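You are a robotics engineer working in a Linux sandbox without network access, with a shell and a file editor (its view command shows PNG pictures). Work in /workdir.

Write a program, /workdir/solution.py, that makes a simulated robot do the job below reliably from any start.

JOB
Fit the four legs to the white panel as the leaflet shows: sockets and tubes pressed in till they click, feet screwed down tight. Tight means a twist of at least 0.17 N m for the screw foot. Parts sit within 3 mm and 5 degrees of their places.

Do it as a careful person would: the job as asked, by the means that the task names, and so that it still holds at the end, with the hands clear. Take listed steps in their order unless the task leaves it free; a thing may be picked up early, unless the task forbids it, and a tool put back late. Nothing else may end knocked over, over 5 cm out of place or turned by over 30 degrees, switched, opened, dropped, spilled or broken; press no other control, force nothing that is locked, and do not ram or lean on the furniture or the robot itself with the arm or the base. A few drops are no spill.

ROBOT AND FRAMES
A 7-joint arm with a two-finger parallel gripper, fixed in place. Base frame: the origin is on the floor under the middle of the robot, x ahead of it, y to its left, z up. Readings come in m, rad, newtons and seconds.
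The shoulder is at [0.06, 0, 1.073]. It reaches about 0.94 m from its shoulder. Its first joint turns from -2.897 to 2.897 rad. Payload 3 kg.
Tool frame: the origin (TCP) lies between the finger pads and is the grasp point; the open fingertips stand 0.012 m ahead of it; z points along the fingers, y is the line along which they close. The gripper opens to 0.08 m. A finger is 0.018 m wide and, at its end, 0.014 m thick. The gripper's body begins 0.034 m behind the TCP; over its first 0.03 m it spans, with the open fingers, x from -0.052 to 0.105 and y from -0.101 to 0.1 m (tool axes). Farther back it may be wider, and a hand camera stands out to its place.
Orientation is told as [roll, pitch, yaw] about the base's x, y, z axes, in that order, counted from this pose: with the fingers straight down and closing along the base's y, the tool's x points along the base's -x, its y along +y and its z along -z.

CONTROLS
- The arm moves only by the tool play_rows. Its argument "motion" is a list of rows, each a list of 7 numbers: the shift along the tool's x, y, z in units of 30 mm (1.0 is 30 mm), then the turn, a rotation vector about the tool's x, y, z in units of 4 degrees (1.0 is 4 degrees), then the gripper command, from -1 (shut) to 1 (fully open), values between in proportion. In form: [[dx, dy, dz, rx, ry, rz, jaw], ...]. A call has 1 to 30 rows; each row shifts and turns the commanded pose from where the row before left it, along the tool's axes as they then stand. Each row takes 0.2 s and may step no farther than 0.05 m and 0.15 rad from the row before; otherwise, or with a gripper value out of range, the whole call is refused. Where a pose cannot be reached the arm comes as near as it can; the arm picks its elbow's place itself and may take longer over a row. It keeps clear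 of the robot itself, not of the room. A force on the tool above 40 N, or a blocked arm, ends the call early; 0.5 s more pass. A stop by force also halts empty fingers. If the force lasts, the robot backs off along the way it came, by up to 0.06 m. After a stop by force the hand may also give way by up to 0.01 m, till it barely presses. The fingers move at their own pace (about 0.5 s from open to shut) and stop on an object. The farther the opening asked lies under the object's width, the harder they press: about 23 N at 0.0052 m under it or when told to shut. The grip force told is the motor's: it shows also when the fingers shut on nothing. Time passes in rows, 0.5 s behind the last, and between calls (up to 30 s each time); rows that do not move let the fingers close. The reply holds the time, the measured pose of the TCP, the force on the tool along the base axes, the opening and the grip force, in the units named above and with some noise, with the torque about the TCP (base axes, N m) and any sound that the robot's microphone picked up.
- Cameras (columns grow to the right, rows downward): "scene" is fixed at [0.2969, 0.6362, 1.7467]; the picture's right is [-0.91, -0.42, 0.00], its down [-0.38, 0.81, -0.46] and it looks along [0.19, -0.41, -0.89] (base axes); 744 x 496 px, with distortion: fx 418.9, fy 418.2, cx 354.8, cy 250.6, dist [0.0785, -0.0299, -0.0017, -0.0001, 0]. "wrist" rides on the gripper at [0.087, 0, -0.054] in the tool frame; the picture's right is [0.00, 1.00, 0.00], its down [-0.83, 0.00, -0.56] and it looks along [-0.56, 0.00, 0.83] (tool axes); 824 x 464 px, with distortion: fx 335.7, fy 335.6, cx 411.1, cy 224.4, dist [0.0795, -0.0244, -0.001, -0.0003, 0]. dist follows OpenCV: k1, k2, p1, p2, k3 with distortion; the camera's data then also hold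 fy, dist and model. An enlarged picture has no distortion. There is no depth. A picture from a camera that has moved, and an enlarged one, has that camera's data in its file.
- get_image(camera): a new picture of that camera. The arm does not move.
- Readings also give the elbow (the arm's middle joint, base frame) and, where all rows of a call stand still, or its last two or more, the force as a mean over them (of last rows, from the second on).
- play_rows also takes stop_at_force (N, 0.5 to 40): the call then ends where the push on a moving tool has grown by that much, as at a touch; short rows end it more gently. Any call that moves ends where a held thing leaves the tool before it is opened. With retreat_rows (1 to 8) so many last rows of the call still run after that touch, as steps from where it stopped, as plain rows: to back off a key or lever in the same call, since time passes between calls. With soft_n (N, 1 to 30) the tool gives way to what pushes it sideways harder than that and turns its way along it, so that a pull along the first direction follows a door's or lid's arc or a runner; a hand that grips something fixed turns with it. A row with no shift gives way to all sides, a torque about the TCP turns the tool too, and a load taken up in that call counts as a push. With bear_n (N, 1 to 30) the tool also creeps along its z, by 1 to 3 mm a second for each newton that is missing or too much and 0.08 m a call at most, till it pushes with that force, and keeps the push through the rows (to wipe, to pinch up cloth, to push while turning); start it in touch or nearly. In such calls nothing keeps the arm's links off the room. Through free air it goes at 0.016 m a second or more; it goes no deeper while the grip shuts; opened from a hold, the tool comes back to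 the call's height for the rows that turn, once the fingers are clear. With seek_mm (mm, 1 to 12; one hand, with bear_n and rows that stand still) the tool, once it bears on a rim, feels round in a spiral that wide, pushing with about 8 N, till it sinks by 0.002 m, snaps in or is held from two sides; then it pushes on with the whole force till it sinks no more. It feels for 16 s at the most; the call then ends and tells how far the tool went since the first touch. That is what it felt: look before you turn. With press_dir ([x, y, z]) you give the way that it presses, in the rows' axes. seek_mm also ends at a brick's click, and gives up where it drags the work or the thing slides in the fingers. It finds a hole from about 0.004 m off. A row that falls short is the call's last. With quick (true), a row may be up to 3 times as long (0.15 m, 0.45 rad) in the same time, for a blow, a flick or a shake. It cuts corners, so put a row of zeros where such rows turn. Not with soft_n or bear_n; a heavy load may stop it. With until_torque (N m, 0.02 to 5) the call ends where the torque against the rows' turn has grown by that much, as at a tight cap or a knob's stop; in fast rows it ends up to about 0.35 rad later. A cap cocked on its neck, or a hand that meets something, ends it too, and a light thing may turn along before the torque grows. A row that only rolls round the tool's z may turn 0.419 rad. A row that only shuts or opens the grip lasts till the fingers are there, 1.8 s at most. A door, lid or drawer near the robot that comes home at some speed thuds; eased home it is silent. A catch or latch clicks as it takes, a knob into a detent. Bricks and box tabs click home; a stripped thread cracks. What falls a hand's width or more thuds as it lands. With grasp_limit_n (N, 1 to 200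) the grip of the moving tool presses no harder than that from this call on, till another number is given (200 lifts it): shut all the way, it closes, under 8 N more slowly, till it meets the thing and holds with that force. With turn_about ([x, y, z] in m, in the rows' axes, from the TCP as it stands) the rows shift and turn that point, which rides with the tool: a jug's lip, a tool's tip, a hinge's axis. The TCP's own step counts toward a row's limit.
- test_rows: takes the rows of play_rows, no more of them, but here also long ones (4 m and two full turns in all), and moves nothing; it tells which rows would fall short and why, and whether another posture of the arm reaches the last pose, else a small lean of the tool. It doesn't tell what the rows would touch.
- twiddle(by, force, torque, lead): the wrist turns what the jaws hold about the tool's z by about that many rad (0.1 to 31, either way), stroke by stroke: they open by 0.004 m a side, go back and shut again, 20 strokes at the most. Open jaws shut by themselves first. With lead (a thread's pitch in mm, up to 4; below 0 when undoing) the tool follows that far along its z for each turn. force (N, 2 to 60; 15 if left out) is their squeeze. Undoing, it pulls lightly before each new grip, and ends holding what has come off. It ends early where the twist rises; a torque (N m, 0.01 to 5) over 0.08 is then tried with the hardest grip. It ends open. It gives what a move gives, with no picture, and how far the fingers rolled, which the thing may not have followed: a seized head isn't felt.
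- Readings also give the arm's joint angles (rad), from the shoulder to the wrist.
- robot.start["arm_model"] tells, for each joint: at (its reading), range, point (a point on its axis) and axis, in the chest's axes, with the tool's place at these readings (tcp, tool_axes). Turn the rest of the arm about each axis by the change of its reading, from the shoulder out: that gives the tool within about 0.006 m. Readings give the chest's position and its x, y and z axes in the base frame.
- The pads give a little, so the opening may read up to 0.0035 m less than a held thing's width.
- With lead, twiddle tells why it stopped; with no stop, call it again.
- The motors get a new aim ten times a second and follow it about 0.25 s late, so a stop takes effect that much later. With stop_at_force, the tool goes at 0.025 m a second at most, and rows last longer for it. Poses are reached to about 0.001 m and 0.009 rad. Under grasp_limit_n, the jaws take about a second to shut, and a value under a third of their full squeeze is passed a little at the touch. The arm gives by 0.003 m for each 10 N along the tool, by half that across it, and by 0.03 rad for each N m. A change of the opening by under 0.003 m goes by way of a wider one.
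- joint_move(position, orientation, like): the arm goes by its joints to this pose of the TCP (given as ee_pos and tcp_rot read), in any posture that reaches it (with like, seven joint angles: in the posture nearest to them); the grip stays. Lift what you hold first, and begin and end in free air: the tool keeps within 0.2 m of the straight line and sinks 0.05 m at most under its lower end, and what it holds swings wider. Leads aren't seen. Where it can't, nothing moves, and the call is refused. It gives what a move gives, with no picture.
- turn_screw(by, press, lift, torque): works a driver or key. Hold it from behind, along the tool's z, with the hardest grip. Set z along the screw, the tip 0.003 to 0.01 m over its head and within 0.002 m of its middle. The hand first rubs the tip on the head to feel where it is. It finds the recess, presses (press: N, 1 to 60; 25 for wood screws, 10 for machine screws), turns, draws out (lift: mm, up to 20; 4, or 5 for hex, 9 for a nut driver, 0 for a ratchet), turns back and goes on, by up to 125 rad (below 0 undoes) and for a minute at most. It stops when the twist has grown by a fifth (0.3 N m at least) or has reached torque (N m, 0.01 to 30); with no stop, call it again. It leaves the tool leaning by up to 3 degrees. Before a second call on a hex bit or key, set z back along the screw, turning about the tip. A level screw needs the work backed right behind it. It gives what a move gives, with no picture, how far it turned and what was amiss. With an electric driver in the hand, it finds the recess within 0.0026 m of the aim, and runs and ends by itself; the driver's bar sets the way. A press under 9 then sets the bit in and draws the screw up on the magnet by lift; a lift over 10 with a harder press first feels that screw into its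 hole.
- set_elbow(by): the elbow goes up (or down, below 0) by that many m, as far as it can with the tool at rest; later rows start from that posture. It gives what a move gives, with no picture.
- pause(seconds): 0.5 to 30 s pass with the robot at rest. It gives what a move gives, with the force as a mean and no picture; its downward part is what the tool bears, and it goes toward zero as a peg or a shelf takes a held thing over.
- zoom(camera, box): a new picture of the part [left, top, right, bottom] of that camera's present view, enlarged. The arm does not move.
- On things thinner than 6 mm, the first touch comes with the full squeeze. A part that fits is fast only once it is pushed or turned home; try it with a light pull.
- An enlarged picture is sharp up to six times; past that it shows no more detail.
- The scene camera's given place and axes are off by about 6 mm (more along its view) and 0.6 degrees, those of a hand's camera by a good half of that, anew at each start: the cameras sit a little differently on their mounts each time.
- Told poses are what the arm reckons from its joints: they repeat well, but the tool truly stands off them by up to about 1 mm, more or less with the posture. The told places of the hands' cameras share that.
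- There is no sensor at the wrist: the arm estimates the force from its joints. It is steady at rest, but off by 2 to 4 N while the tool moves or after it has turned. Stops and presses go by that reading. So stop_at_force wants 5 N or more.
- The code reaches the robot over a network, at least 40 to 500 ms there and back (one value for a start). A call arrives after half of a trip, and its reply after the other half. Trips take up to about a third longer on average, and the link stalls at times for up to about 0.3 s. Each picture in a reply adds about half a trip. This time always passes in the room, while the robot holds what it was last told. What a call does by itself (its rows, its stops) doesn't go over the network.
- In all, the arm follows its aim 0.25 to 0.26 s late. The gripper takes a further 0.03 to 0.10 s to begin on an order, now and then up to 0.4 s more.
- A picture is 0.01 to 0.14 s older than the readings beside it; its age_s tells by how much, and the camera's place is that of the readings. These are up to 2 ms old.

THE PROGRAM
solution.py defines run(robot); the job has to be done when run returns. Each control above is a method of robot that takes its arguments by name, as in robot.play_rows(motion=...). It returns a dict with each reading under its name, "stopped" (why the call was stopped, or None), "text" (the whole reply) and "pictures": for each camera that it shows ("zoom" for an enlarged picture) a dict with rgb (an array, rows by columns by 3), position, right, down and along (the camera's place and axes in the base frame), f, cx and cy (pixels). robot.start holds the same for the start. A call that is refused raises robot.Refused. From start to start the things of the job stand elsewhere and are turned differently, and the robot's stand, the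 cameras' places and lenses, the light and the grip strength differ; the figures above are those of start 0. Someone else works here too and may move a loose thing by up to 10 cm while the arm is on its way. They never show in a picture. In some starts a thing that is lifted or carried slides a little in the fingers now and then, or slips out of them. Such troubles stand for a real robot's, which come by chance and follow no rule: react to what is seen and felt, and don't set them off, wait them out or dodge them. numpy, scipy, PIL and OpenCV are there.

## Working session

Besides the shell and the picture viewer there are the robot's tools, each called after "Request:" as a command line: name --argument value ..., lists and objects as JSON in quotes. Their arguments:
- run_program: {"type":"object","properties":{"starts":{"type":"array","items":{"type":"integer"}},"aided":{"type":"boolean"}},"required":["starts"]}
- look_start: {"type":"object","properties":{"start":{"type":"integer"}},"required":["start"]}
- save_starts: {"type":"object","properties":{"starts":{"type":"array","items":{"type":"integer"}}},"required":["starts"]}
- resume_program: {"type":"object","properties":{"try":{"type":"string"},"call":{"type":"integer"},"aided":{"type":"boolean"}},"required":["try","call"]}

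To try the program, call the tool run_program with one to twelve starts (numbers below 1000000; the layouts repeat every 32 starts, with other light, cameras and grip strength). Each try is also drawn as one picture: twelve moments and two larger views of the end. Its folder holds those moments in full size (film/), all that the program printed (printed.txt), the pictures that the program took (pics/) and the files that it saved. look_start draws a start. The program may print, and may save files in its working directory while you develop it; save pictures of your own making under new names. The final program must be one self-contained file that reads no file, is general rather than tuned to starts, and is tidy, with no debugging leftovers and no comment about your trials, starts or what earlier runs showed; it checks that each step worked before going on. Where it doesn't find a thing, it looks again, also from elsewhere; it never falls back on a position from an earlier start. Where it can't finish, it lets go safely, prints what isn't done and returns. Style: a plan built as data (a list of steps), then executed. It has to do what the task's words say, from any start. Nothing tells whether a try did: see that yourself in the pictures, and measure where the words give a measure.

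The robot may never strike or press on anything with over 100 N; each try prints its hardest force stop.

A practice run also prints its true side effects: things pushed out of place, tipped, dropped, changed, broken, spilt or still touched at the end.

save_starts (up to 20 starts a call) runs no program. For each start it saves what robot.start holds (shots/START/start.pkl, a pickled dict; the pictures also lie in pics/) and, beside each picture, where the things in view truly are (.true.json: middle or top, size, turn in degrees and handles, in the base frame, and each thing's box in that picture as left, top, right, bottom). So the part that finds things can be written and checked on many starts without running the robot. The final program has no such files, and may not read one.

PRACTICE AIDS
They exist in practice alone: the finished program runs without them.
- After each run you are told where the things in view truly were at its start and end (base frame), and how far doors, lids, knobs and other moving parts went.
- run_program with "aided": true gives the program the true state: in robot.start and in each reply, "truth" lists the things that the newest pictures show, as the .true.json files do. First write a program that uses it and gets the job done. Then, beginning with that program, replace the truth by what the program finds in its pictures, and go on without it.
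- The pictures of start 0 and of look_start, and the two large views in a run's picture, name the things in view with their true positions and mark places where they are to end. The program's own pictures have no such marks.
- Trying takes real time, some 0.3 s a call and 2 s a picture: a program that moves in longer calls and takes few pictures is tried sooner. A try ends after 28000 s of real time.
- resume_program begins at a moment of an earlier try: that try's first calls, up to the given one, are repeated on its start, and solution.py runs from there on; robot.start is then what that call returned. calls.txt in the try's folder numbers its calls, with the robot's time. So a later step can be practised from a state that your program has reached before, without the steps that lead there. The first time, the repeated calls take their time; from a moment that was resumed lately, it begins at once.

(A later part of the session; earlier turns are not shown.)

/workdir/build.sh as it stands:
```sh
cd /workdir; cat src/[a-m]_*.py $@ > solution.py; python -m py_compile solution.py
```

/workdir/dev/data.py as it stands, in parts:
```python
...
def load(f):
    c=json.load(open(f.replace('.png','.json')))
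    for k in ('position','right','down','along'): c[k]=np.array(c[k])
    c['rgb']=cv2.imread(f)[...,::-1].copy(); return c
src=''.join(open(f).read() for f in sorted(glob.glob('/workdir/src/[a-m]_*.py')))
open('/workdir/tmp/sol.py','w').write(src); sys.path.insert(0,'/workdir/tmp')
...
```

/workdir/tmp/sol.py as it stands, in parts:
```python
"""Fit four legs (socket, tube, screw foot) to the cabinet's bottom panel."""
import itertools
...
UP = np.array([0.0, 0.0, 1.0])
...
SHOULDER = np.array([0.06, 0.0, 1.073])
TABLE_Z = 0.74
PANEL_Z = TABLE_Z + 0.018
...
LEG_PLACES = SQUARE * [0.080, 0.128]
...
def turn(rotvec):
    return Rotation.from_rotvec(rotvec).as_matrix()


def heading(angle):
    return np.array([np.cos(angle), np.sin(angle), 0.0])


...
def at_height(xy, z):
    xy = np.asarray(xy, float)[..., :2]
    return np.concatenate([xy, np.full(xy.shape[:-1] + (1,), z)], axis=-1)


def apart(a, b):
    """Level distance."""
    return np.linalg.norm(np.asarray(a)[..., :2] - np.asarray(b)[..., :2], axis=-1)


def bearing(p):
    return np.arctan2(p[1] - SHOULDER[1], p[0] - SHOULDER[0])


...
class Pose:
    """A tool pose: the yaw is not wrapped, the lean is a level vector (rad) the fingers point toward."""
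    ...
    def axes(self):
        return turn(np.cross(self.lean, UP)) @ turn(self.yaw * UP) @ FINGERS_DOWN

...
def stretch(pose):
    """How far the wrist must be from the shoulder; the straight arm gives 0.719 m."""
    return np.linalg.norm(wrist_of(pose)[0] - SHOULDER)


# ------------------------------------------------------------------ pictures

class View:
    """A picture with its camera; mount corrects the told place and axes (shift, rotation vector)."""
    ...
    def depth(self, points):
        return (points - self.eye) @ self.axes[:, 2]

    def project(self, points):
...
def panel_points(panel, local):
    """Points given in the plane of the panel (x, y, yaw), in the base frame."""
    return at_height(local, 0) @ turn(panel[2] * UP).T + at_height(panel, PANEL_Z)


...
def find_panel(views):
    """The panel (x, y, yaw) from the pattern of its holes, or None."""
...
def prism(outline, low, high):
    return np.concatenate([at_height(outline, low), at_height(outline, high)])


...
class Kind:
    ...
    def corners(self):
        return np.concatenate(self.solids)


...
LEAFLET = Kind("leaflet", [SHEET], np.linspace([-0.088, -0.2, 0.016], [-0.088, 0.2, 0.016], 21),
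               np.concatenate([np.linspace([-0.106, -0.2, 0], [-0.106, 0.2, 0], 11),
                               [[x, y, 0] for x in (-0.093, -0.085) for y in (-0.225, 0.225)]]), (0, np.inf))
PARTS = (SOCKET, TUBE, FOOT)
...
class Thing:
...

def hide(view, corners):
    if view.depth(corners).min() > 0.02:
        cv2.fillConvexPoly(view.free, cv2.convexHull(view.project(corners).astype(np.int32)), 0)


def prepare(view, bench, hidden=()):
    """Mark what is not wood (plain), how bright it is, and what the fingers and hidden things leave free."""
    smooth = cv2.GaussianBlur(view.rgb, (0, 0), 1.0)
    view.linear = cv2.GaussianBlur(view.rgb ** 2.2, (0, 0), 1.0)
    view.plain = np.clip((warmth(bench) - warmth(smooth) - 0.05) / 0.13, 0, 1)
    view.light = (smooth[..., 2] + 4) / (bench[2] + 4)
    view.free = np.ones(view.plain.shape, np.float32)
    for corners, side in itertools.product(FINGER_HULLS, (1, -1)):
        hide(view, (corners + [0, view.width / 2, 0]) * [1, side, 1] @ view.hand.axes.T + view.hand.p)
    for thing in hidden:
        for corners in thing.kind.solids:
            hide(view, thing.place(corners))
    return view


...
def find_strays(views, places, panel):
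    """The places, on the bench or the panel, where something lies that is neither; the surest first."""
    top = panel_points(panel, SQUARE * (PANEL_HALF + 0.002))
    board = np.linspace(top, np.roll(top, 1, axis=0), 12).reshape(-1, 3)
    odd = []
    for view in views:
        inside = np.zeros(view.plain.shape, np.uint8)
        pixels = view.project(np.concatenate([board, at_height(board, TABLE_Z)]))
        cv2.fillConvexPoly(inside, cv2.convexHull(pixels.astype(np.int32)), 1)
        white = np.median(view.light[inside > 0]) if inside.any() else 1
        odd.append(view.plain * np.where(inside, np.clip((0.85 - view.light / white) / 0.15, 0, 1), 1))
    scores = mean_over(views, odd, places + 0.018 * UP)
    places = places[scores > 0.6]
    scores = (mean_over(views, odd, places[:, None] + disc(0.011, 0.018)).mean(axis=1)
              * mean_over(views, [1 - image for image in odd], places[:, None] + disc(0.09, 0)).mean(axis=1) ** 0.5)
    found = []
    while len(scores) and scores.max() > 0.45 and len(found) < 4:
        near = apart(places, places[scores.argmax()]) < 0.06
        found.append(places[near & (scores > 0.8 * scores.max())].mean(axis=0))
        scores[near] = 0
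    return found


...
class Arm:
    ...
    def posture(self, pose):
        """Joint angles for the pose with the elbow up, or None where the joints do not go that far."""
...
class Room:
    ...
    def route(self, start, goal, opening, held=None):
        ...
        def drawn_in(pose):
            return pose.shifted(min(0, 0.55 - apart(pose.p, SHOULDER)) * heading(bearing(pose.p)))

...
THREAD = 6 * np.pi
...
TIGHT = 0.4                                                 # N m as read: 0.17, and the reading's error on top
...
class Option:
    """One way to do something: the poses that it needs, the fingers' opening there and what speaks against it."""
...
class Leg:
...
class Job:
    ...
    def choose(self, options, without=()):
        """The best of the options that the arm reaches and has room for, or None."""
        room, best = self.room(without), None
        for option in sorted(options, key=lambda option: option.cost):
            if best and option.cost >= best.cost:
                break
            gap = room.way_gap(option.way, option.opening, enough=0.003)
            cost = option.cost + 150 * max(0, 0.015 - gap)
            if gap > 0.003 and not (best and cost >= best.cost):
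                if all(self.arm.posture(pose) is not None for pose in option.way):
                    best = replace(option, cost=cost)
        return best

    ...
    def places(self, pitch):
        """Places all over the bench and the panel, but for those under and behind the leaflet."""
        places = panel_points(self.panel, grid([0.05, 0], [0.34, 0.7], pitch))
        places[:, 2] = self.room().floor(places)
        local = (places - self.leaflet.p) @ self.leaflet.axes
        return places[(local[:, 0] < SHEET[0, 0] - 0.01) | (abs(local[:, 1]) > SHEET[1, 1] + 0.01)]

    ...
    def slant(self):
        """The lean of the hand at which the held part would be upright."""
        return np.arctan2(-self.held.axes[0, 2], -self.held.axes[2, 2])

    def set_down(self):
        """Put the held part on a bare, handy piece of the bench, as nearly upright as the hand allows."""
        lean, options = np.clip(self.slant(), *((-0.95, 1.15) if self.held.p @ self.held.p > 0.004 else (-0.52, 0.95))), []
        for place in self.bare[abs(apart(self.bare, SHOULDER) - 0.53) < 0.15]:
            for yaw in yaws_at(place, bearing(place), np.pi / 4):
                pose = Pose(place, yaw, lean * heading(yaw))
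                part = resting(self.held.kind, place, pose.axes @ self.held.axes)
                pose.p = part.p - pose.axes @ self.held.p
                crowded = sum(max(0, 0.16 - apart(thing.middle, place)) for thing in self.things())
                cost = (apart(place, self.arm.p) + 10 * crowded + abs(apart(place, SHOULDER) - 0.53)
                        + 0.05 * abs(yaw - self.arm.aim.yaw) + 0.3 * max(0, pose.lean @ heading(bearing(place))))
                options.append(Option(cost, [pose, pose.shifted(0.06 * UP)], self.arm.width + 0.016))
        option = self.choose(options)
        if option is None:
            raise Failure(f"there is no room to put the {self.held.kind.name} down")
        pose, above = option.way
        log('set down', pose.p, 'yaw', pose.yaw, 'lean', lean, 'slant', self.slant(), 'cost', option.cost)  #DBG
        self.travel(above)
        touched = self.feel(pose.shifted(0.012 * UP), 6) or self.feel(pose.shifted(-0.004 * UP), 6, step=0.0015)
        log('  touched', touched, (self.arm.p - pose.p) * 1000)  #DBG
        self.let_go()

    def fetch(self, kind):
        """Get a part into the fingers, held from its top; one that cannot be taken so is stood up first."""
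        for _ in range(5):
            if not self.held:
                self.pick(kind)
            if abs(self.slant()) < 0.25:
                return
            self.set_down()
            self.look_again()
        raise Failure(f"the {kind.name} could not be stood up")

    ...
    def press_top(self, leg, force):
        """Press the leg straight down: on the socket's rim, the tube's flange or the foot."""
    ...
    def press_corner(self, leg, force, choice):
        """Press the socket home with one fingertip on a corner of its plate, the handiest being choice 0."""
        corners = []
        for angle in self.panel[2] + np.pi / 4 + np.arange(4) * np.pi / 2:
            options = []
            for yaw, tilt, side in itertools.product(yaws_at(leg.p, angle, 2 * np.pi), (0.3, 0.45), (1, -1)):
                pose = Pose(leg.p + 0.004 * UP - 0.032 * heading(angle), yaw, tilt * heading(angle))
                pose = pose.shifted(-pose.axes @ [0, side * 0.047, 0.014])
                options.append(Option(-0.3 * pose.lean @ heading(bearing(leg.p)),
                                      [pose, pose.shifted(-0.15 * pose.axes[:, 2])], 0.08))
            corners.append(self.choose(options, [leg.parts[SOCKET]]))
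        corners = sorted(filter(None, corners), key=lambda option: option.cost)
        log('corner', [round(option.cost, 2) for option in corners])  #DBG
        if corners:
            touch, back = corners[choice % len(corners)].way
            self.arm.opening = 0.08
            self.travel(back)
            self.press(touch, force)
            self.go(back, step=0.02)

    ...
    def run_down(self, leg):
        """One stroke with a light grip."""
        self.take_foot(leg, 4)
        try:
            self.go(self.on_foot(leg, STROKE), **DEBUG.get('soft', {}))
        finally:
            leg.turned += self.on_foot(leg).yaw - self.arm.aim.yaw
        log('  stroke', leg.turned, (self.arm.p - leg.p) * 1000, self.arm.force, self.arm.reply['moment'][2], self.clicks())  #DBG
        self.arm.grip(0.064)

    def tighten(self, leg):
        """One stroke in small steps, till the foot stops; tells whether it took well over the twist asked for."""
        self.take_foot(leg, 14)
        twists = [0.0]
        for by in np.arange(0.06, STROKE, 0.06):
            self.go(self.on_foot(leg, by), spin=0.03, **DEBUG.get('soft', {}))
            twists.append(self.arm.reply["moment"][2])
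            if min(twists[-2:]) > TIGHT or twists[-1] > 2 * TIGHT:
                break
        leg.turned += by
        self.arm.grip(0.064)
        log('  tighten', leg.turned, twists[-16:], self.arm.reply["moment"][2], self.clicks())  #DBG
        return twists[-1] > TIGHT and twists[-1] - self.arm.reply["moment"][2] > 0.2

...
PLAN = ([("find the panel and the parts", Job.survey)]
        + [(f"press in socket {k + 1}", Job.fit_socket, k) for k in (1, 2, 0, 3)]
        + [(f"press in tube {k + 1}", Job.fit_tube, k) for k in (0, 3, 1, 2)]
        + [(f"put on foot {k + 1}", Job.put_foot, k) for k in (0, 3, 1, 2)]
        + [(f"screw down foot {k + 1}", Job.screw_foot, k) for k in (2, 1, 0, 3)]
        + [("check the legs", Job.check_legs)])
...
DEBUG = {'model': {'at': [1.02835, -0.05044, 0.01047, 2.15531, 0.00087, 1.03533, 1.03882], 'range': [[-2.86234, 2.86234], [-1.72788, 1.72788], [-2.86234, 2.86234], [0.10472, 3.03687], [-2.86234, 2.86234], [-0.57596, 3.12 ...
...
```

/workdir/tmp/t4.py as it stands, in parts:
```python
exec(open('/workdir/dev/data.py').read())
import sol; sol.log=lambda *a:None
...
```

View /workdir/tmp/a.png

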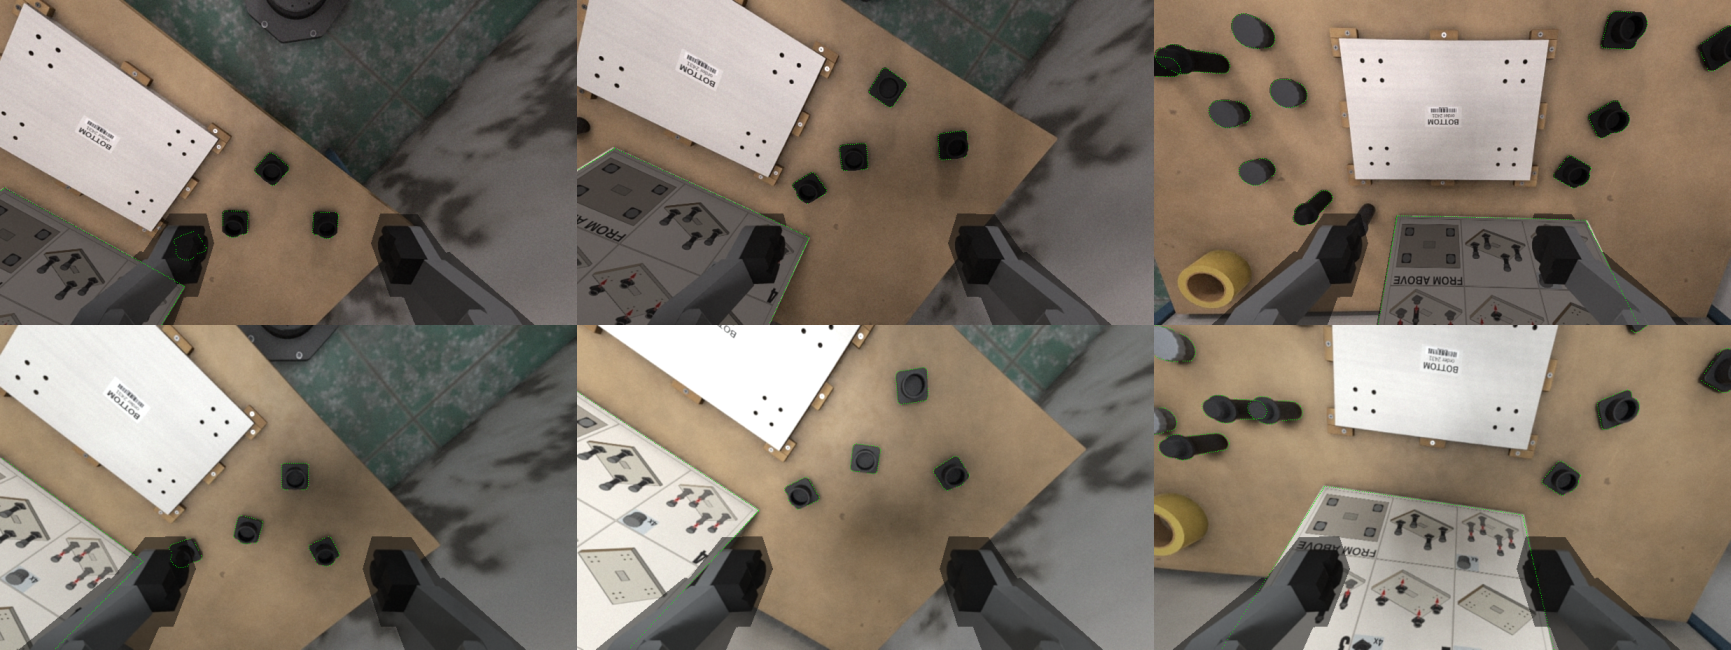

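```bash
cd /workdir && cat > tmp/ed.py <<'E'
def sub(path, old, new, count=1):
    s=open(path).read(); assert old in s,(path,old); open(path,'w').write(s.replace(old,new,count))
def cut(path, start, end=None, new=''):
    s=open(path).read(); i=s.index(start); j=len(s) if end is None else s.index(end,i); open(path,'w').write(s[:i]+new+s[j:])
A,B,C,D,J=['/workdir/src/'+n+'.py' for n in ('a_base','b_see','c_arm','d_room','e_job')]
E
python - <<'E'
exec(open('/workdir/tmp/ed.py').read())
cut(B,'def hide(','def prepare(','''def hide(view, image, corners):
    """Set the image to zero where the view shows a convex piece with these corners."""
    points = np.linspace(corners, np.roll(corners, 1, axis=0), 64 // len(corners)).reshape(-1, 3)
    points = points[view.depth(points) > 0.02]
    if len(points):
        cv2.fillConvexPoly(image, cv2.convexHull(view.project(points).astype(np.int32)), 0)
    return image


''')
sub(B,"hide(view, (corners +","hide(view, view.free, (corners +")
sub(B,"hide(view, thing.place","hide(view, view.free, thing.place")
cut(B,"    board = np.linspace(top","        white = np.median",'''    odd = []
    for view in views:
        inside = hide(view, np.ones_like(view.free), prism(top, TABLE_Z, PANEL_Z)) == 0
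''')
sub(B,"view.light[inside > 0]","view.light[inside]")
sub(J,", **DEBUG.get('soft', {})","",2)
sub(J,"if min(twists[-2:]) > TIGHT or twists[-1] > 2 * TIGHT:","if twists[-1] > 2 * TIGHT or (min(twists[-2:]) > TIGHT and leg.turned + by > THREAD + 0.25):")
E
bash build.sh; cat > tmp/plan.py <<'E'
exec(open('/workdir/dev/data.py').read())
import sol, multiprocessing as mp
def trial(n):
    out=[]
    def lg(*a):
        if (a[0]=='pick' and a[10]>0.6) or a[0]=='set down' or (a[0]=='corner' and len(a[1])<2): out.append(' '.join(('%.2f'%x if isinstance(x,float) else str(np.round(x,2)) if isinstance(x,np.ndarray) else str(x)) for x in a))
    sol.log=lg
    class Fake:
        start=pickle.load(open(f'/workdir/shots/{n}/start.pkl','rb'))
    T=[t for f in ('scene','wrist') for t in json.load(open(f'/workdir/shots/{n}/pics/000_{f}.true.json'))['things']]
    T=list({tuple(t['centre']):t for t in T}.values())
    panel=find_panel([View(Fake.start['pictures']['scene'])])
    for t in T:
        if t['name']=='bottom panel': panel=np.array([*t['centre'][:2],0])
    if n<12: panel=start(n)[3]
    if panel is None: return n,['no panel']
    j=Job(Fake); arm=j.arm; j.panel=panel; j.legs=[Leg(p) for p in panel_points(panel,LEG_PLACES)]
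    j.leaflet=Thing(LEAFLET,at_height(panel[:2]+[0.30,0.05],0.74))
    if n<12:
        L=[t for t in start(n)[0] if t['name']=='leaflet'][0]; j.leaflet=Thing(LEAFLET,at_height(L['centre'],0.74),turn(np.radians(L['yaw']+90)*UP))
    j.loose=[Thing(k,at_height(t['centre'],0.74),turn(np.radians(t['yaw'])*UP)) for t in T for k in PARTS if k.name in t['name']]
    P=j.places(0.04); P=P[(P[:,0]>panel[0]-0.15)&(abs(P[:,1]-panel[1])>0.27)&(abs(P[:,1]-panel[1])<0.5)]
    j.bare=P[np.min([apart(P,t.p) for t in j.loose],axis=0)>0.1]
    arm.aim=Pose(np.array([0.5,0,1.0]),0.0); arm.reply=dict(arm.reply); arm.measured=lambda:arm.aim
    def follow(poses,**o):
        for p in poses[::3]:
            if (stretch(p)<0.3 or stretch(p)>0.69 or np.linalg.norm(p.lean)>0.3) and arm.posture(p) is None: out.append('UNREACH %s %.2f %s s%.3f'%(p.p,p.yaw,p.lean,stretch(p))); break
        if poses: arm.aim=poses[-1]
        arm.reply['ee_pos']=arm.aim.p
        if arm.opening>0: arm.reply['width']=arm.opening
    def grip(o,*a,**k):
        if o==0: arm.reply['width']-=0.016
        arm.opening=o; follow([])
    arm.follow=follow; arm.grip=grip; arm.settle=lambda g:(follow([g]),arm.posture(g) is None and out.append('SETTLE %s'%g))
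    j.look=lambda:None; sol.prepare=lambda *a:None; sol.fit=lambda t,*a:(replace(t),1); j.all_in_place=lambda v:True; j.see_leg=j.see_held=lambda *a:None
    sd=j.set_down
    def set_down():
        h=j.held; sd(); j.loose.append(Thing(h.kind,at_height(arm.aim.p+arm.aim.axes@h.p,0.74)))
    j.set_down=set_down; j.look_again=j.stand_clear
    j.secure=lambda leg:(j.press_top(leg,8),j.press_corner(leg,8,0)) if len(leg.parts)>1 and (leg.tight or len(leg.parts)==2) else None
    j.tighten=lambda leg:True
    t=time.time()
    for name,action,*a in PLAN[1:-1]:
        try: action(j,*a)
        except Failure as e: out.append('FAIL %s: %s'%(name,e)); j.held=None
    return n,['%d %.0fs'%(len(T),time.time()-t)]+out
with mp.Pool(os.cpu_count(),maxtasksperchild=1) as p:
    for n,out in p.imap(trial,[int(a) for a in sys.argv[1:]] or range(32)): print(n,'\n     '.join(out))
E
nproc; OMP_NUM_THREADS=1 python tmp/plan.py
```

```text
2
0 12 12s
1 12 11s
     pick socket [0.72 0.48 0.74] tilt 0.00 yaw 0.12 lean [0.3  0.04 0.  ] cost 0.64 stretch 0.69
     set down [0.59 0.39 0.77] yaw -0.93 lean 0.30 slant 0.30 cost 0.34
     UNREACH [ 0.4585 -0.0872  0.7696] -0.78 [ 0.2123 -0.2119  0.    ] s0.300
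2 12 9s
3 13 13s
     UNREACH [ 0.4839591  -0.11289239  0.83907827] -0.79 [ 0.31823075 -0.31816535  0.        ] s0.291
4 13 11s
     pick foot [ 0.77 -0.04  0.74] tilt 0.00 yaw -0.16 lean [0. 0. 0.] cost 0.72 stretch 0.63
5 12 13s
     pick tube [ 0.88 -0.11  0.74] tilt 0.00 yaw -0.03 lean [ 0.3  -0.01  0.  ] cost 0.61 stretch 0.68
     FAIL press in tube 4: there is no room to put the tube down
     pick tube [ 0.9  -0.18  0.74] tilt 0.00 yaw -0.33 lean [ 0.47 -0.16  0.  ] cost 1.01 stretch 0.69
     FAIL press in tube 2: there is no room to put the tube down
     pick tube [ 0.9  -0.27  0.74] tilt 0.00 yaw -0.44 lean [ 0.63 -0.3   0.  ] cost 1.41 stretch 0.69
     FAIL press in tube 3: there is no room to put the tube down
6 13 11s
     corner [np.float64(1.4)]
7 12 12s
8 13 12s
9 12 14s
     pick socket [0.69 0.57 0.74] tilt 0.00 yaw 0.52 lean [0.43 0.25 0.  ] cost 1.17 stretch 0.69
     set down [0.47 0.44 0.77] yaw 2.40 lean 0.50 slant 0.50 cost 0.42
     pick tube [ 0.88 -0.24  0.74] tilt 0.00 yaw -0.33 lean [ 0.38 -0.13  0.  ] cost 0.80 stretch 0.69
     set down [ 0.67 -0.28  0.83] yaw 1.14 lean 0.40 slant 0.40 cost 0.73
     UNREACH [ 0.45168298 -0.02999493  0.80164646] -0.79 [ 0.21213187 -0.2121322   0.        ] s0.278
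     UNREACH [ 0.45187105 -0.030183    0.80078666] -0.79 [ 0.21213187 -0.2121322   0.        ] s0.278
10 12 12s
     pick socket [0.79 0.34 0.74] tilt 0.00 yaw -0.09 lean [ 0.2  -0.02  0.  ] cost 0.70 stretch 0.70
     UNREACH [0.4456119  0.27273019 0.82973336] 0.78 [0.21236551 0.2118983  0.        ] s0.336
     UNREACH [0.45195049 0.27905483 0.80078666] 0.78 [0.21236551 0.2118983  0.        ] s0.351
     UNREACH [0.4461837  0.27330073 0.8271221 ] 0.78 [0.21236551 0.2118983  0.        ] s0.337
11 13 11s
     UNREACH [ 0.45771389 -0.08630381  0.76964269] -0.78 [ 0.21252434 -0.21173901  0.        ] s0.299
     UNREACH [ 0.45792324 -0.08651239  0.76868736] -0.78 [ 0.21252434 -0.21173901  0.        ] s0.300
     pick foot [ 0.83 -0.33  0.74] tilt 0.00 yaw -0.35 lean [ 0.38 -0.14  0.  ] cost 0.80 stretch 0.69
     set down [ 0.63 -0.25  0.77] yaw 1.16 lean 0.40 slant 0.40 cost 0.38
12 14 13s
     pick socket [0.36 0.07 0.74] tilt 0.00 yaw 0.35 lean [-0.47 -0.17  0.  ] cost 1.34 stretch 0.34
     set down [0.54 0.4  0.77] yaw 0.70 lean -0.50 slant -0.50 cost 0.48
13 12 10s
     pick foot [ 0.88 -0.18  0.74] tilt 0.00 yaw 0.61 lean [0.49 0.34 0.  ] cost 3.19 stretch 0.70
     set down [ 0.47 -0.41  0.77] yaw 0.78 lean 0.60 slant 0.60 cost 2.00
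14 12 10s
15 12 10s
16 no panel
17 no panel
18 13 9s
19 13 10s
     UNREACH [0.40564748 0.25117944 0.85782025] 0.79 [0.21213203 0.21213203 0.        ] s0.286
     corner [np.float64(1.38)]
     corner [np.float64(1.61)]
20 12 10s
     pick socket [0.64 0.61 0.74] tilt 0.00 yaw 0.73 lean [0.3  0.27 0.  ] cost 0.81 stretch 0.69
     set down [ 0.48 -0.3   0.77] yaw 0.95 lean 0.40 slant 0.40 cost 1.07
     UNREACH [0.43996416 0.39765215 0.83147856] 0.73 [0.29725793 0.26765224 0.        ] s0.398
     pick tube [ 0.89 -0.16  0.74] tilt 0.00 yaw -0.19 lean [ 0.39 -0.08  0.  ] cost 0.80 stretch 0.69
     set down [ 0.56 -0.3   0.83] yaw 1.03 lean 0.40 slant 0.40 cost 0.47
21 13 10s
22 13 11s
     pick foot [ 0.75 -0.44  0.74] tilt 0.00 yaw -0.52 lean [ 0.26 -0.15  0.  ] cost 0.60 stretch 0.69
     set down [0.42 0.38 0.77] yaw 0.03 lean 0.30 slant 0.30 cost 0.99
23 13 10s
     pick socket [0.64 0.62 0.74] tilt 0.00 yaw 0.49 lean [0.44 0.23 0.  ] cost 1.03 stretch 0.69
     set down [ 0.47 -0.27  0.77] yaw 0.20 lean 0.50 slant 0.50 cost 2.11
     UNREACH [0.56753846 0.24057692 0.8817234 ] 0.37 [0.46207962 0.17714655 0.        ] s0.389
24 13 11s
     pick socket [0.79 0.24 0.74] tilt 0.00 yaw -0.09 lean [ 0.2  -0.02  0.  ] cost 1.76 stretch 0.66
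     pick tube [ 0.83 -0.31  0.74] tilt 0.00 yaw -0.35 lean [ 0.28 -0.1   0.  ] cost 0.60 stretch 0.69
     set down [0.59 0.34 0.83] yaw -1.00 lean 0.30 slant 0.30 cost 0.82
25 13 9s
     UNREACH [ 0.45146654 -0.02993458  0.80164646] -0.79 [ 0.21213203 -0.21213203  0.        ] s0.277
     UNREACH [ 0.45165461 -0.03012265  0.80078666] -0.79 [ 0.21213203 -0.21213203  0.        ] s0.278
26 13 9s
     UNREACH [ 0.45146654 -0.02993458  0.80164646] -0.79 [ 0.21213203 -0.21213203  0.        ] s0.277
     UNREACH [ 0.45165461 -0.03012265  0.80078666] -0.79 [ 0.21213203 -0.21213203  0.        ] s0.278
27 13 10s
     pick tube [ 0.85 -0.23  0.74] tilt 0.00 yaw 0.30 lean [0.29 0.09 0.  ] cost 0.65 stretch 0.69
     set down [ 0.51 -0.5   0.83] yaw 0.73 lean 0.30 slant 0.30 cost 0.87
     pick tube [ 0.87 -0.38  0.74] tilt 0.00 yaw -0.38 lean [ 0.74 -0.3   0.  ] cost 1.96 stretch 0.70
     set down [ 0.51 -0.5   0.83] yaw 0.73 lean 0.80 slant 0.80 cost 0.85
28 13 9s
     pick socket [0.66 0.55 0.74] tilt 0.00 yaw 0.54 lean [0.17 0.1  0.  ] cost 0.60 stretch 0.70
29 12 9s
30 13 9s
31 13 9s
```

```bash
cd /workdir && python - <<'E'
exec(open('/workdir/tmp/ed.py').read())
sub(J,'''                if all(self.arm.posture(pose) is not None for pose in option.way):
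                    best = replace(option, cost=cost)
''','''                postures = [self.arm.posture(pose) for pose in option.way]
                if all(posture is not None for posture in postures):
                    cost += 3 * max(0, 0.4 - min(posture[5] for posture in postures))    # a straight wrist is clumsy
                    best = best if best and best.cost <= cost else replace(option, cost=cost)
''')
sub(J,"self.bare[abs(apart(self.bare, SHOULDER) - 0.53) < 0.15]","self.bare[abs(apart(self.bare, SHOULDER) - 0.56) < 0.19]")
sub(J,"if abs(self.slant()) < 0.25:","if abs(self.slant()) < 0.45:")
sub(J,"Option(-0.3 * pose.lean @ heading(bearing(leg.p)),\n                                      [pose,","Option(abs(stretch(pose) - 0.5), [pose,")
sub(D,"min(0, 0.55 - apart(pose.p, SHOULDER))","min(0, 0.48 - stretch(pose))")
E
bash build.sh;  OMP_NUM_THREADS=1 python tmp/plan.py 1 3 5 9 10 11 12 19 20 23 25 27
```

```text
1 12 13s
     pick socket [0.72 0.48 0.74] tilt 0.00 yaw 0.12 lean [0.3  0.04 0.  ] cost 0.64 stretch 0.69
3 13 12s
5 12 14s
     pick tube [ 0.88 -0.11  0.74] tilt 0.00 yaw -0.03 lean [ 0.3  -0.01  0.  ] cost 0.61 stretch 0.68
     pick tube [ 0.9  -0.18  0.74] tilt 0.00 yaw -0.33 lean [ 0.47 -0.16  0.  ] cost 1.01 stretch 0.69
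     set down [ 0.68 -0.4   0.83] yaw 1.00 lean 0.50 slant 0.50 cost 1.12
     pick tube [ 0.9  -0.27  0.74] tilt 0.00 yaw -0.17 lean [ 0.59 -0.1   0.  ] cost 1.55 stretch 0.70
     set down [ 0.68 -0.4   0.83] yaw 1.00 lean 0.60 slant 0.60 cost 1.06
9 12 15s
     pick socket [0.69 0.57 0.74] tilt 0.00 yaw 0.52 lean [0.43 0.25 0.  ] cost 1.17 stretch 0.69
     set down [0.55 0.48 0.77] yaw 2.35 lean 0.50 slant 0.50 cost 0.41
     pick tube [ 0.88 -0.24  0.74] tilt 0.00 yaw -0.33 lean [ 0.38 -0.13  0.  ] cost 0.80 stretch 0.69
10 12 17s
     pick socket [0.79 0.34 0.74] tilt 0.00 yaw -0.09 lean [ 0.2  -0.02  0.  ] cost 0.70 stretch 0.70
11 13 19s
     pick foot [ 0.83 -0.33  0.74] tilt 0.00 yaw -0.35 lean [ 0.38 -0.14  0.  ] cost 0.80 stretch 0.69
12 14 29s
     pick socket [0.36 0.07 0.74] tilt 0.00 yaw 0.35 lean [-0.47 -0.17  0.  ] cost 1.34 stretch 0.34
     set down [0.54 0.4  0.77] yaw 0.70 lean -0.50 slant -0.50 cost 0.48
19 13 25s
     corner [np.float64(1.51)]
     corner [np.float64(1.69)]
20 12 26s
     pick socket [0.64 0.61 0.74] tilt 0.00 yaw 0.73 lean [0.3  0.27 0.  ] cost 0.81 stretch 0.69
     pick tube [ 0.89 -0.16  0.74] tilt 0.00 yaw -0.19 lean [ 0.39 -0.08  0.  ] cost 0.80 stretch 0.69
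23 13 18s
     pick socket [0.64 0.62 0.74] tilt 0.00 yaw 0.49 lean [0.44 0.23 0.  ] cost 1.03 stretch 0.69
     set down [0.59 0.53 0.77] yaw -0.78 lean 0.50 slant 0.50 cost 0.38
25 13 15s
27 13 18s
     pick tube [ 0.85 -0.23  0.74] tilt 0.00 yaw 0.30 lean [0.29 0.09 0.  ] cost 0.65 stretch 0.69
     pick tube [ 0.87 -0.38  0.74] tilt 0.00 yaw -0.38 lean [ 0.56 -0.22  0.  ] cost 2.14 stretch 0.71
     set down [ 0.59 -0.5   0.83] yaw 0.81 lean 0.60 slant 0.60 cost 0.56
     pick foot [ 0.42 -0.1   0.74] tilt 0.00 yaw -0.07 lean [-0.1   0.01  0.  ] cost 0.71 stretch 0.32
```

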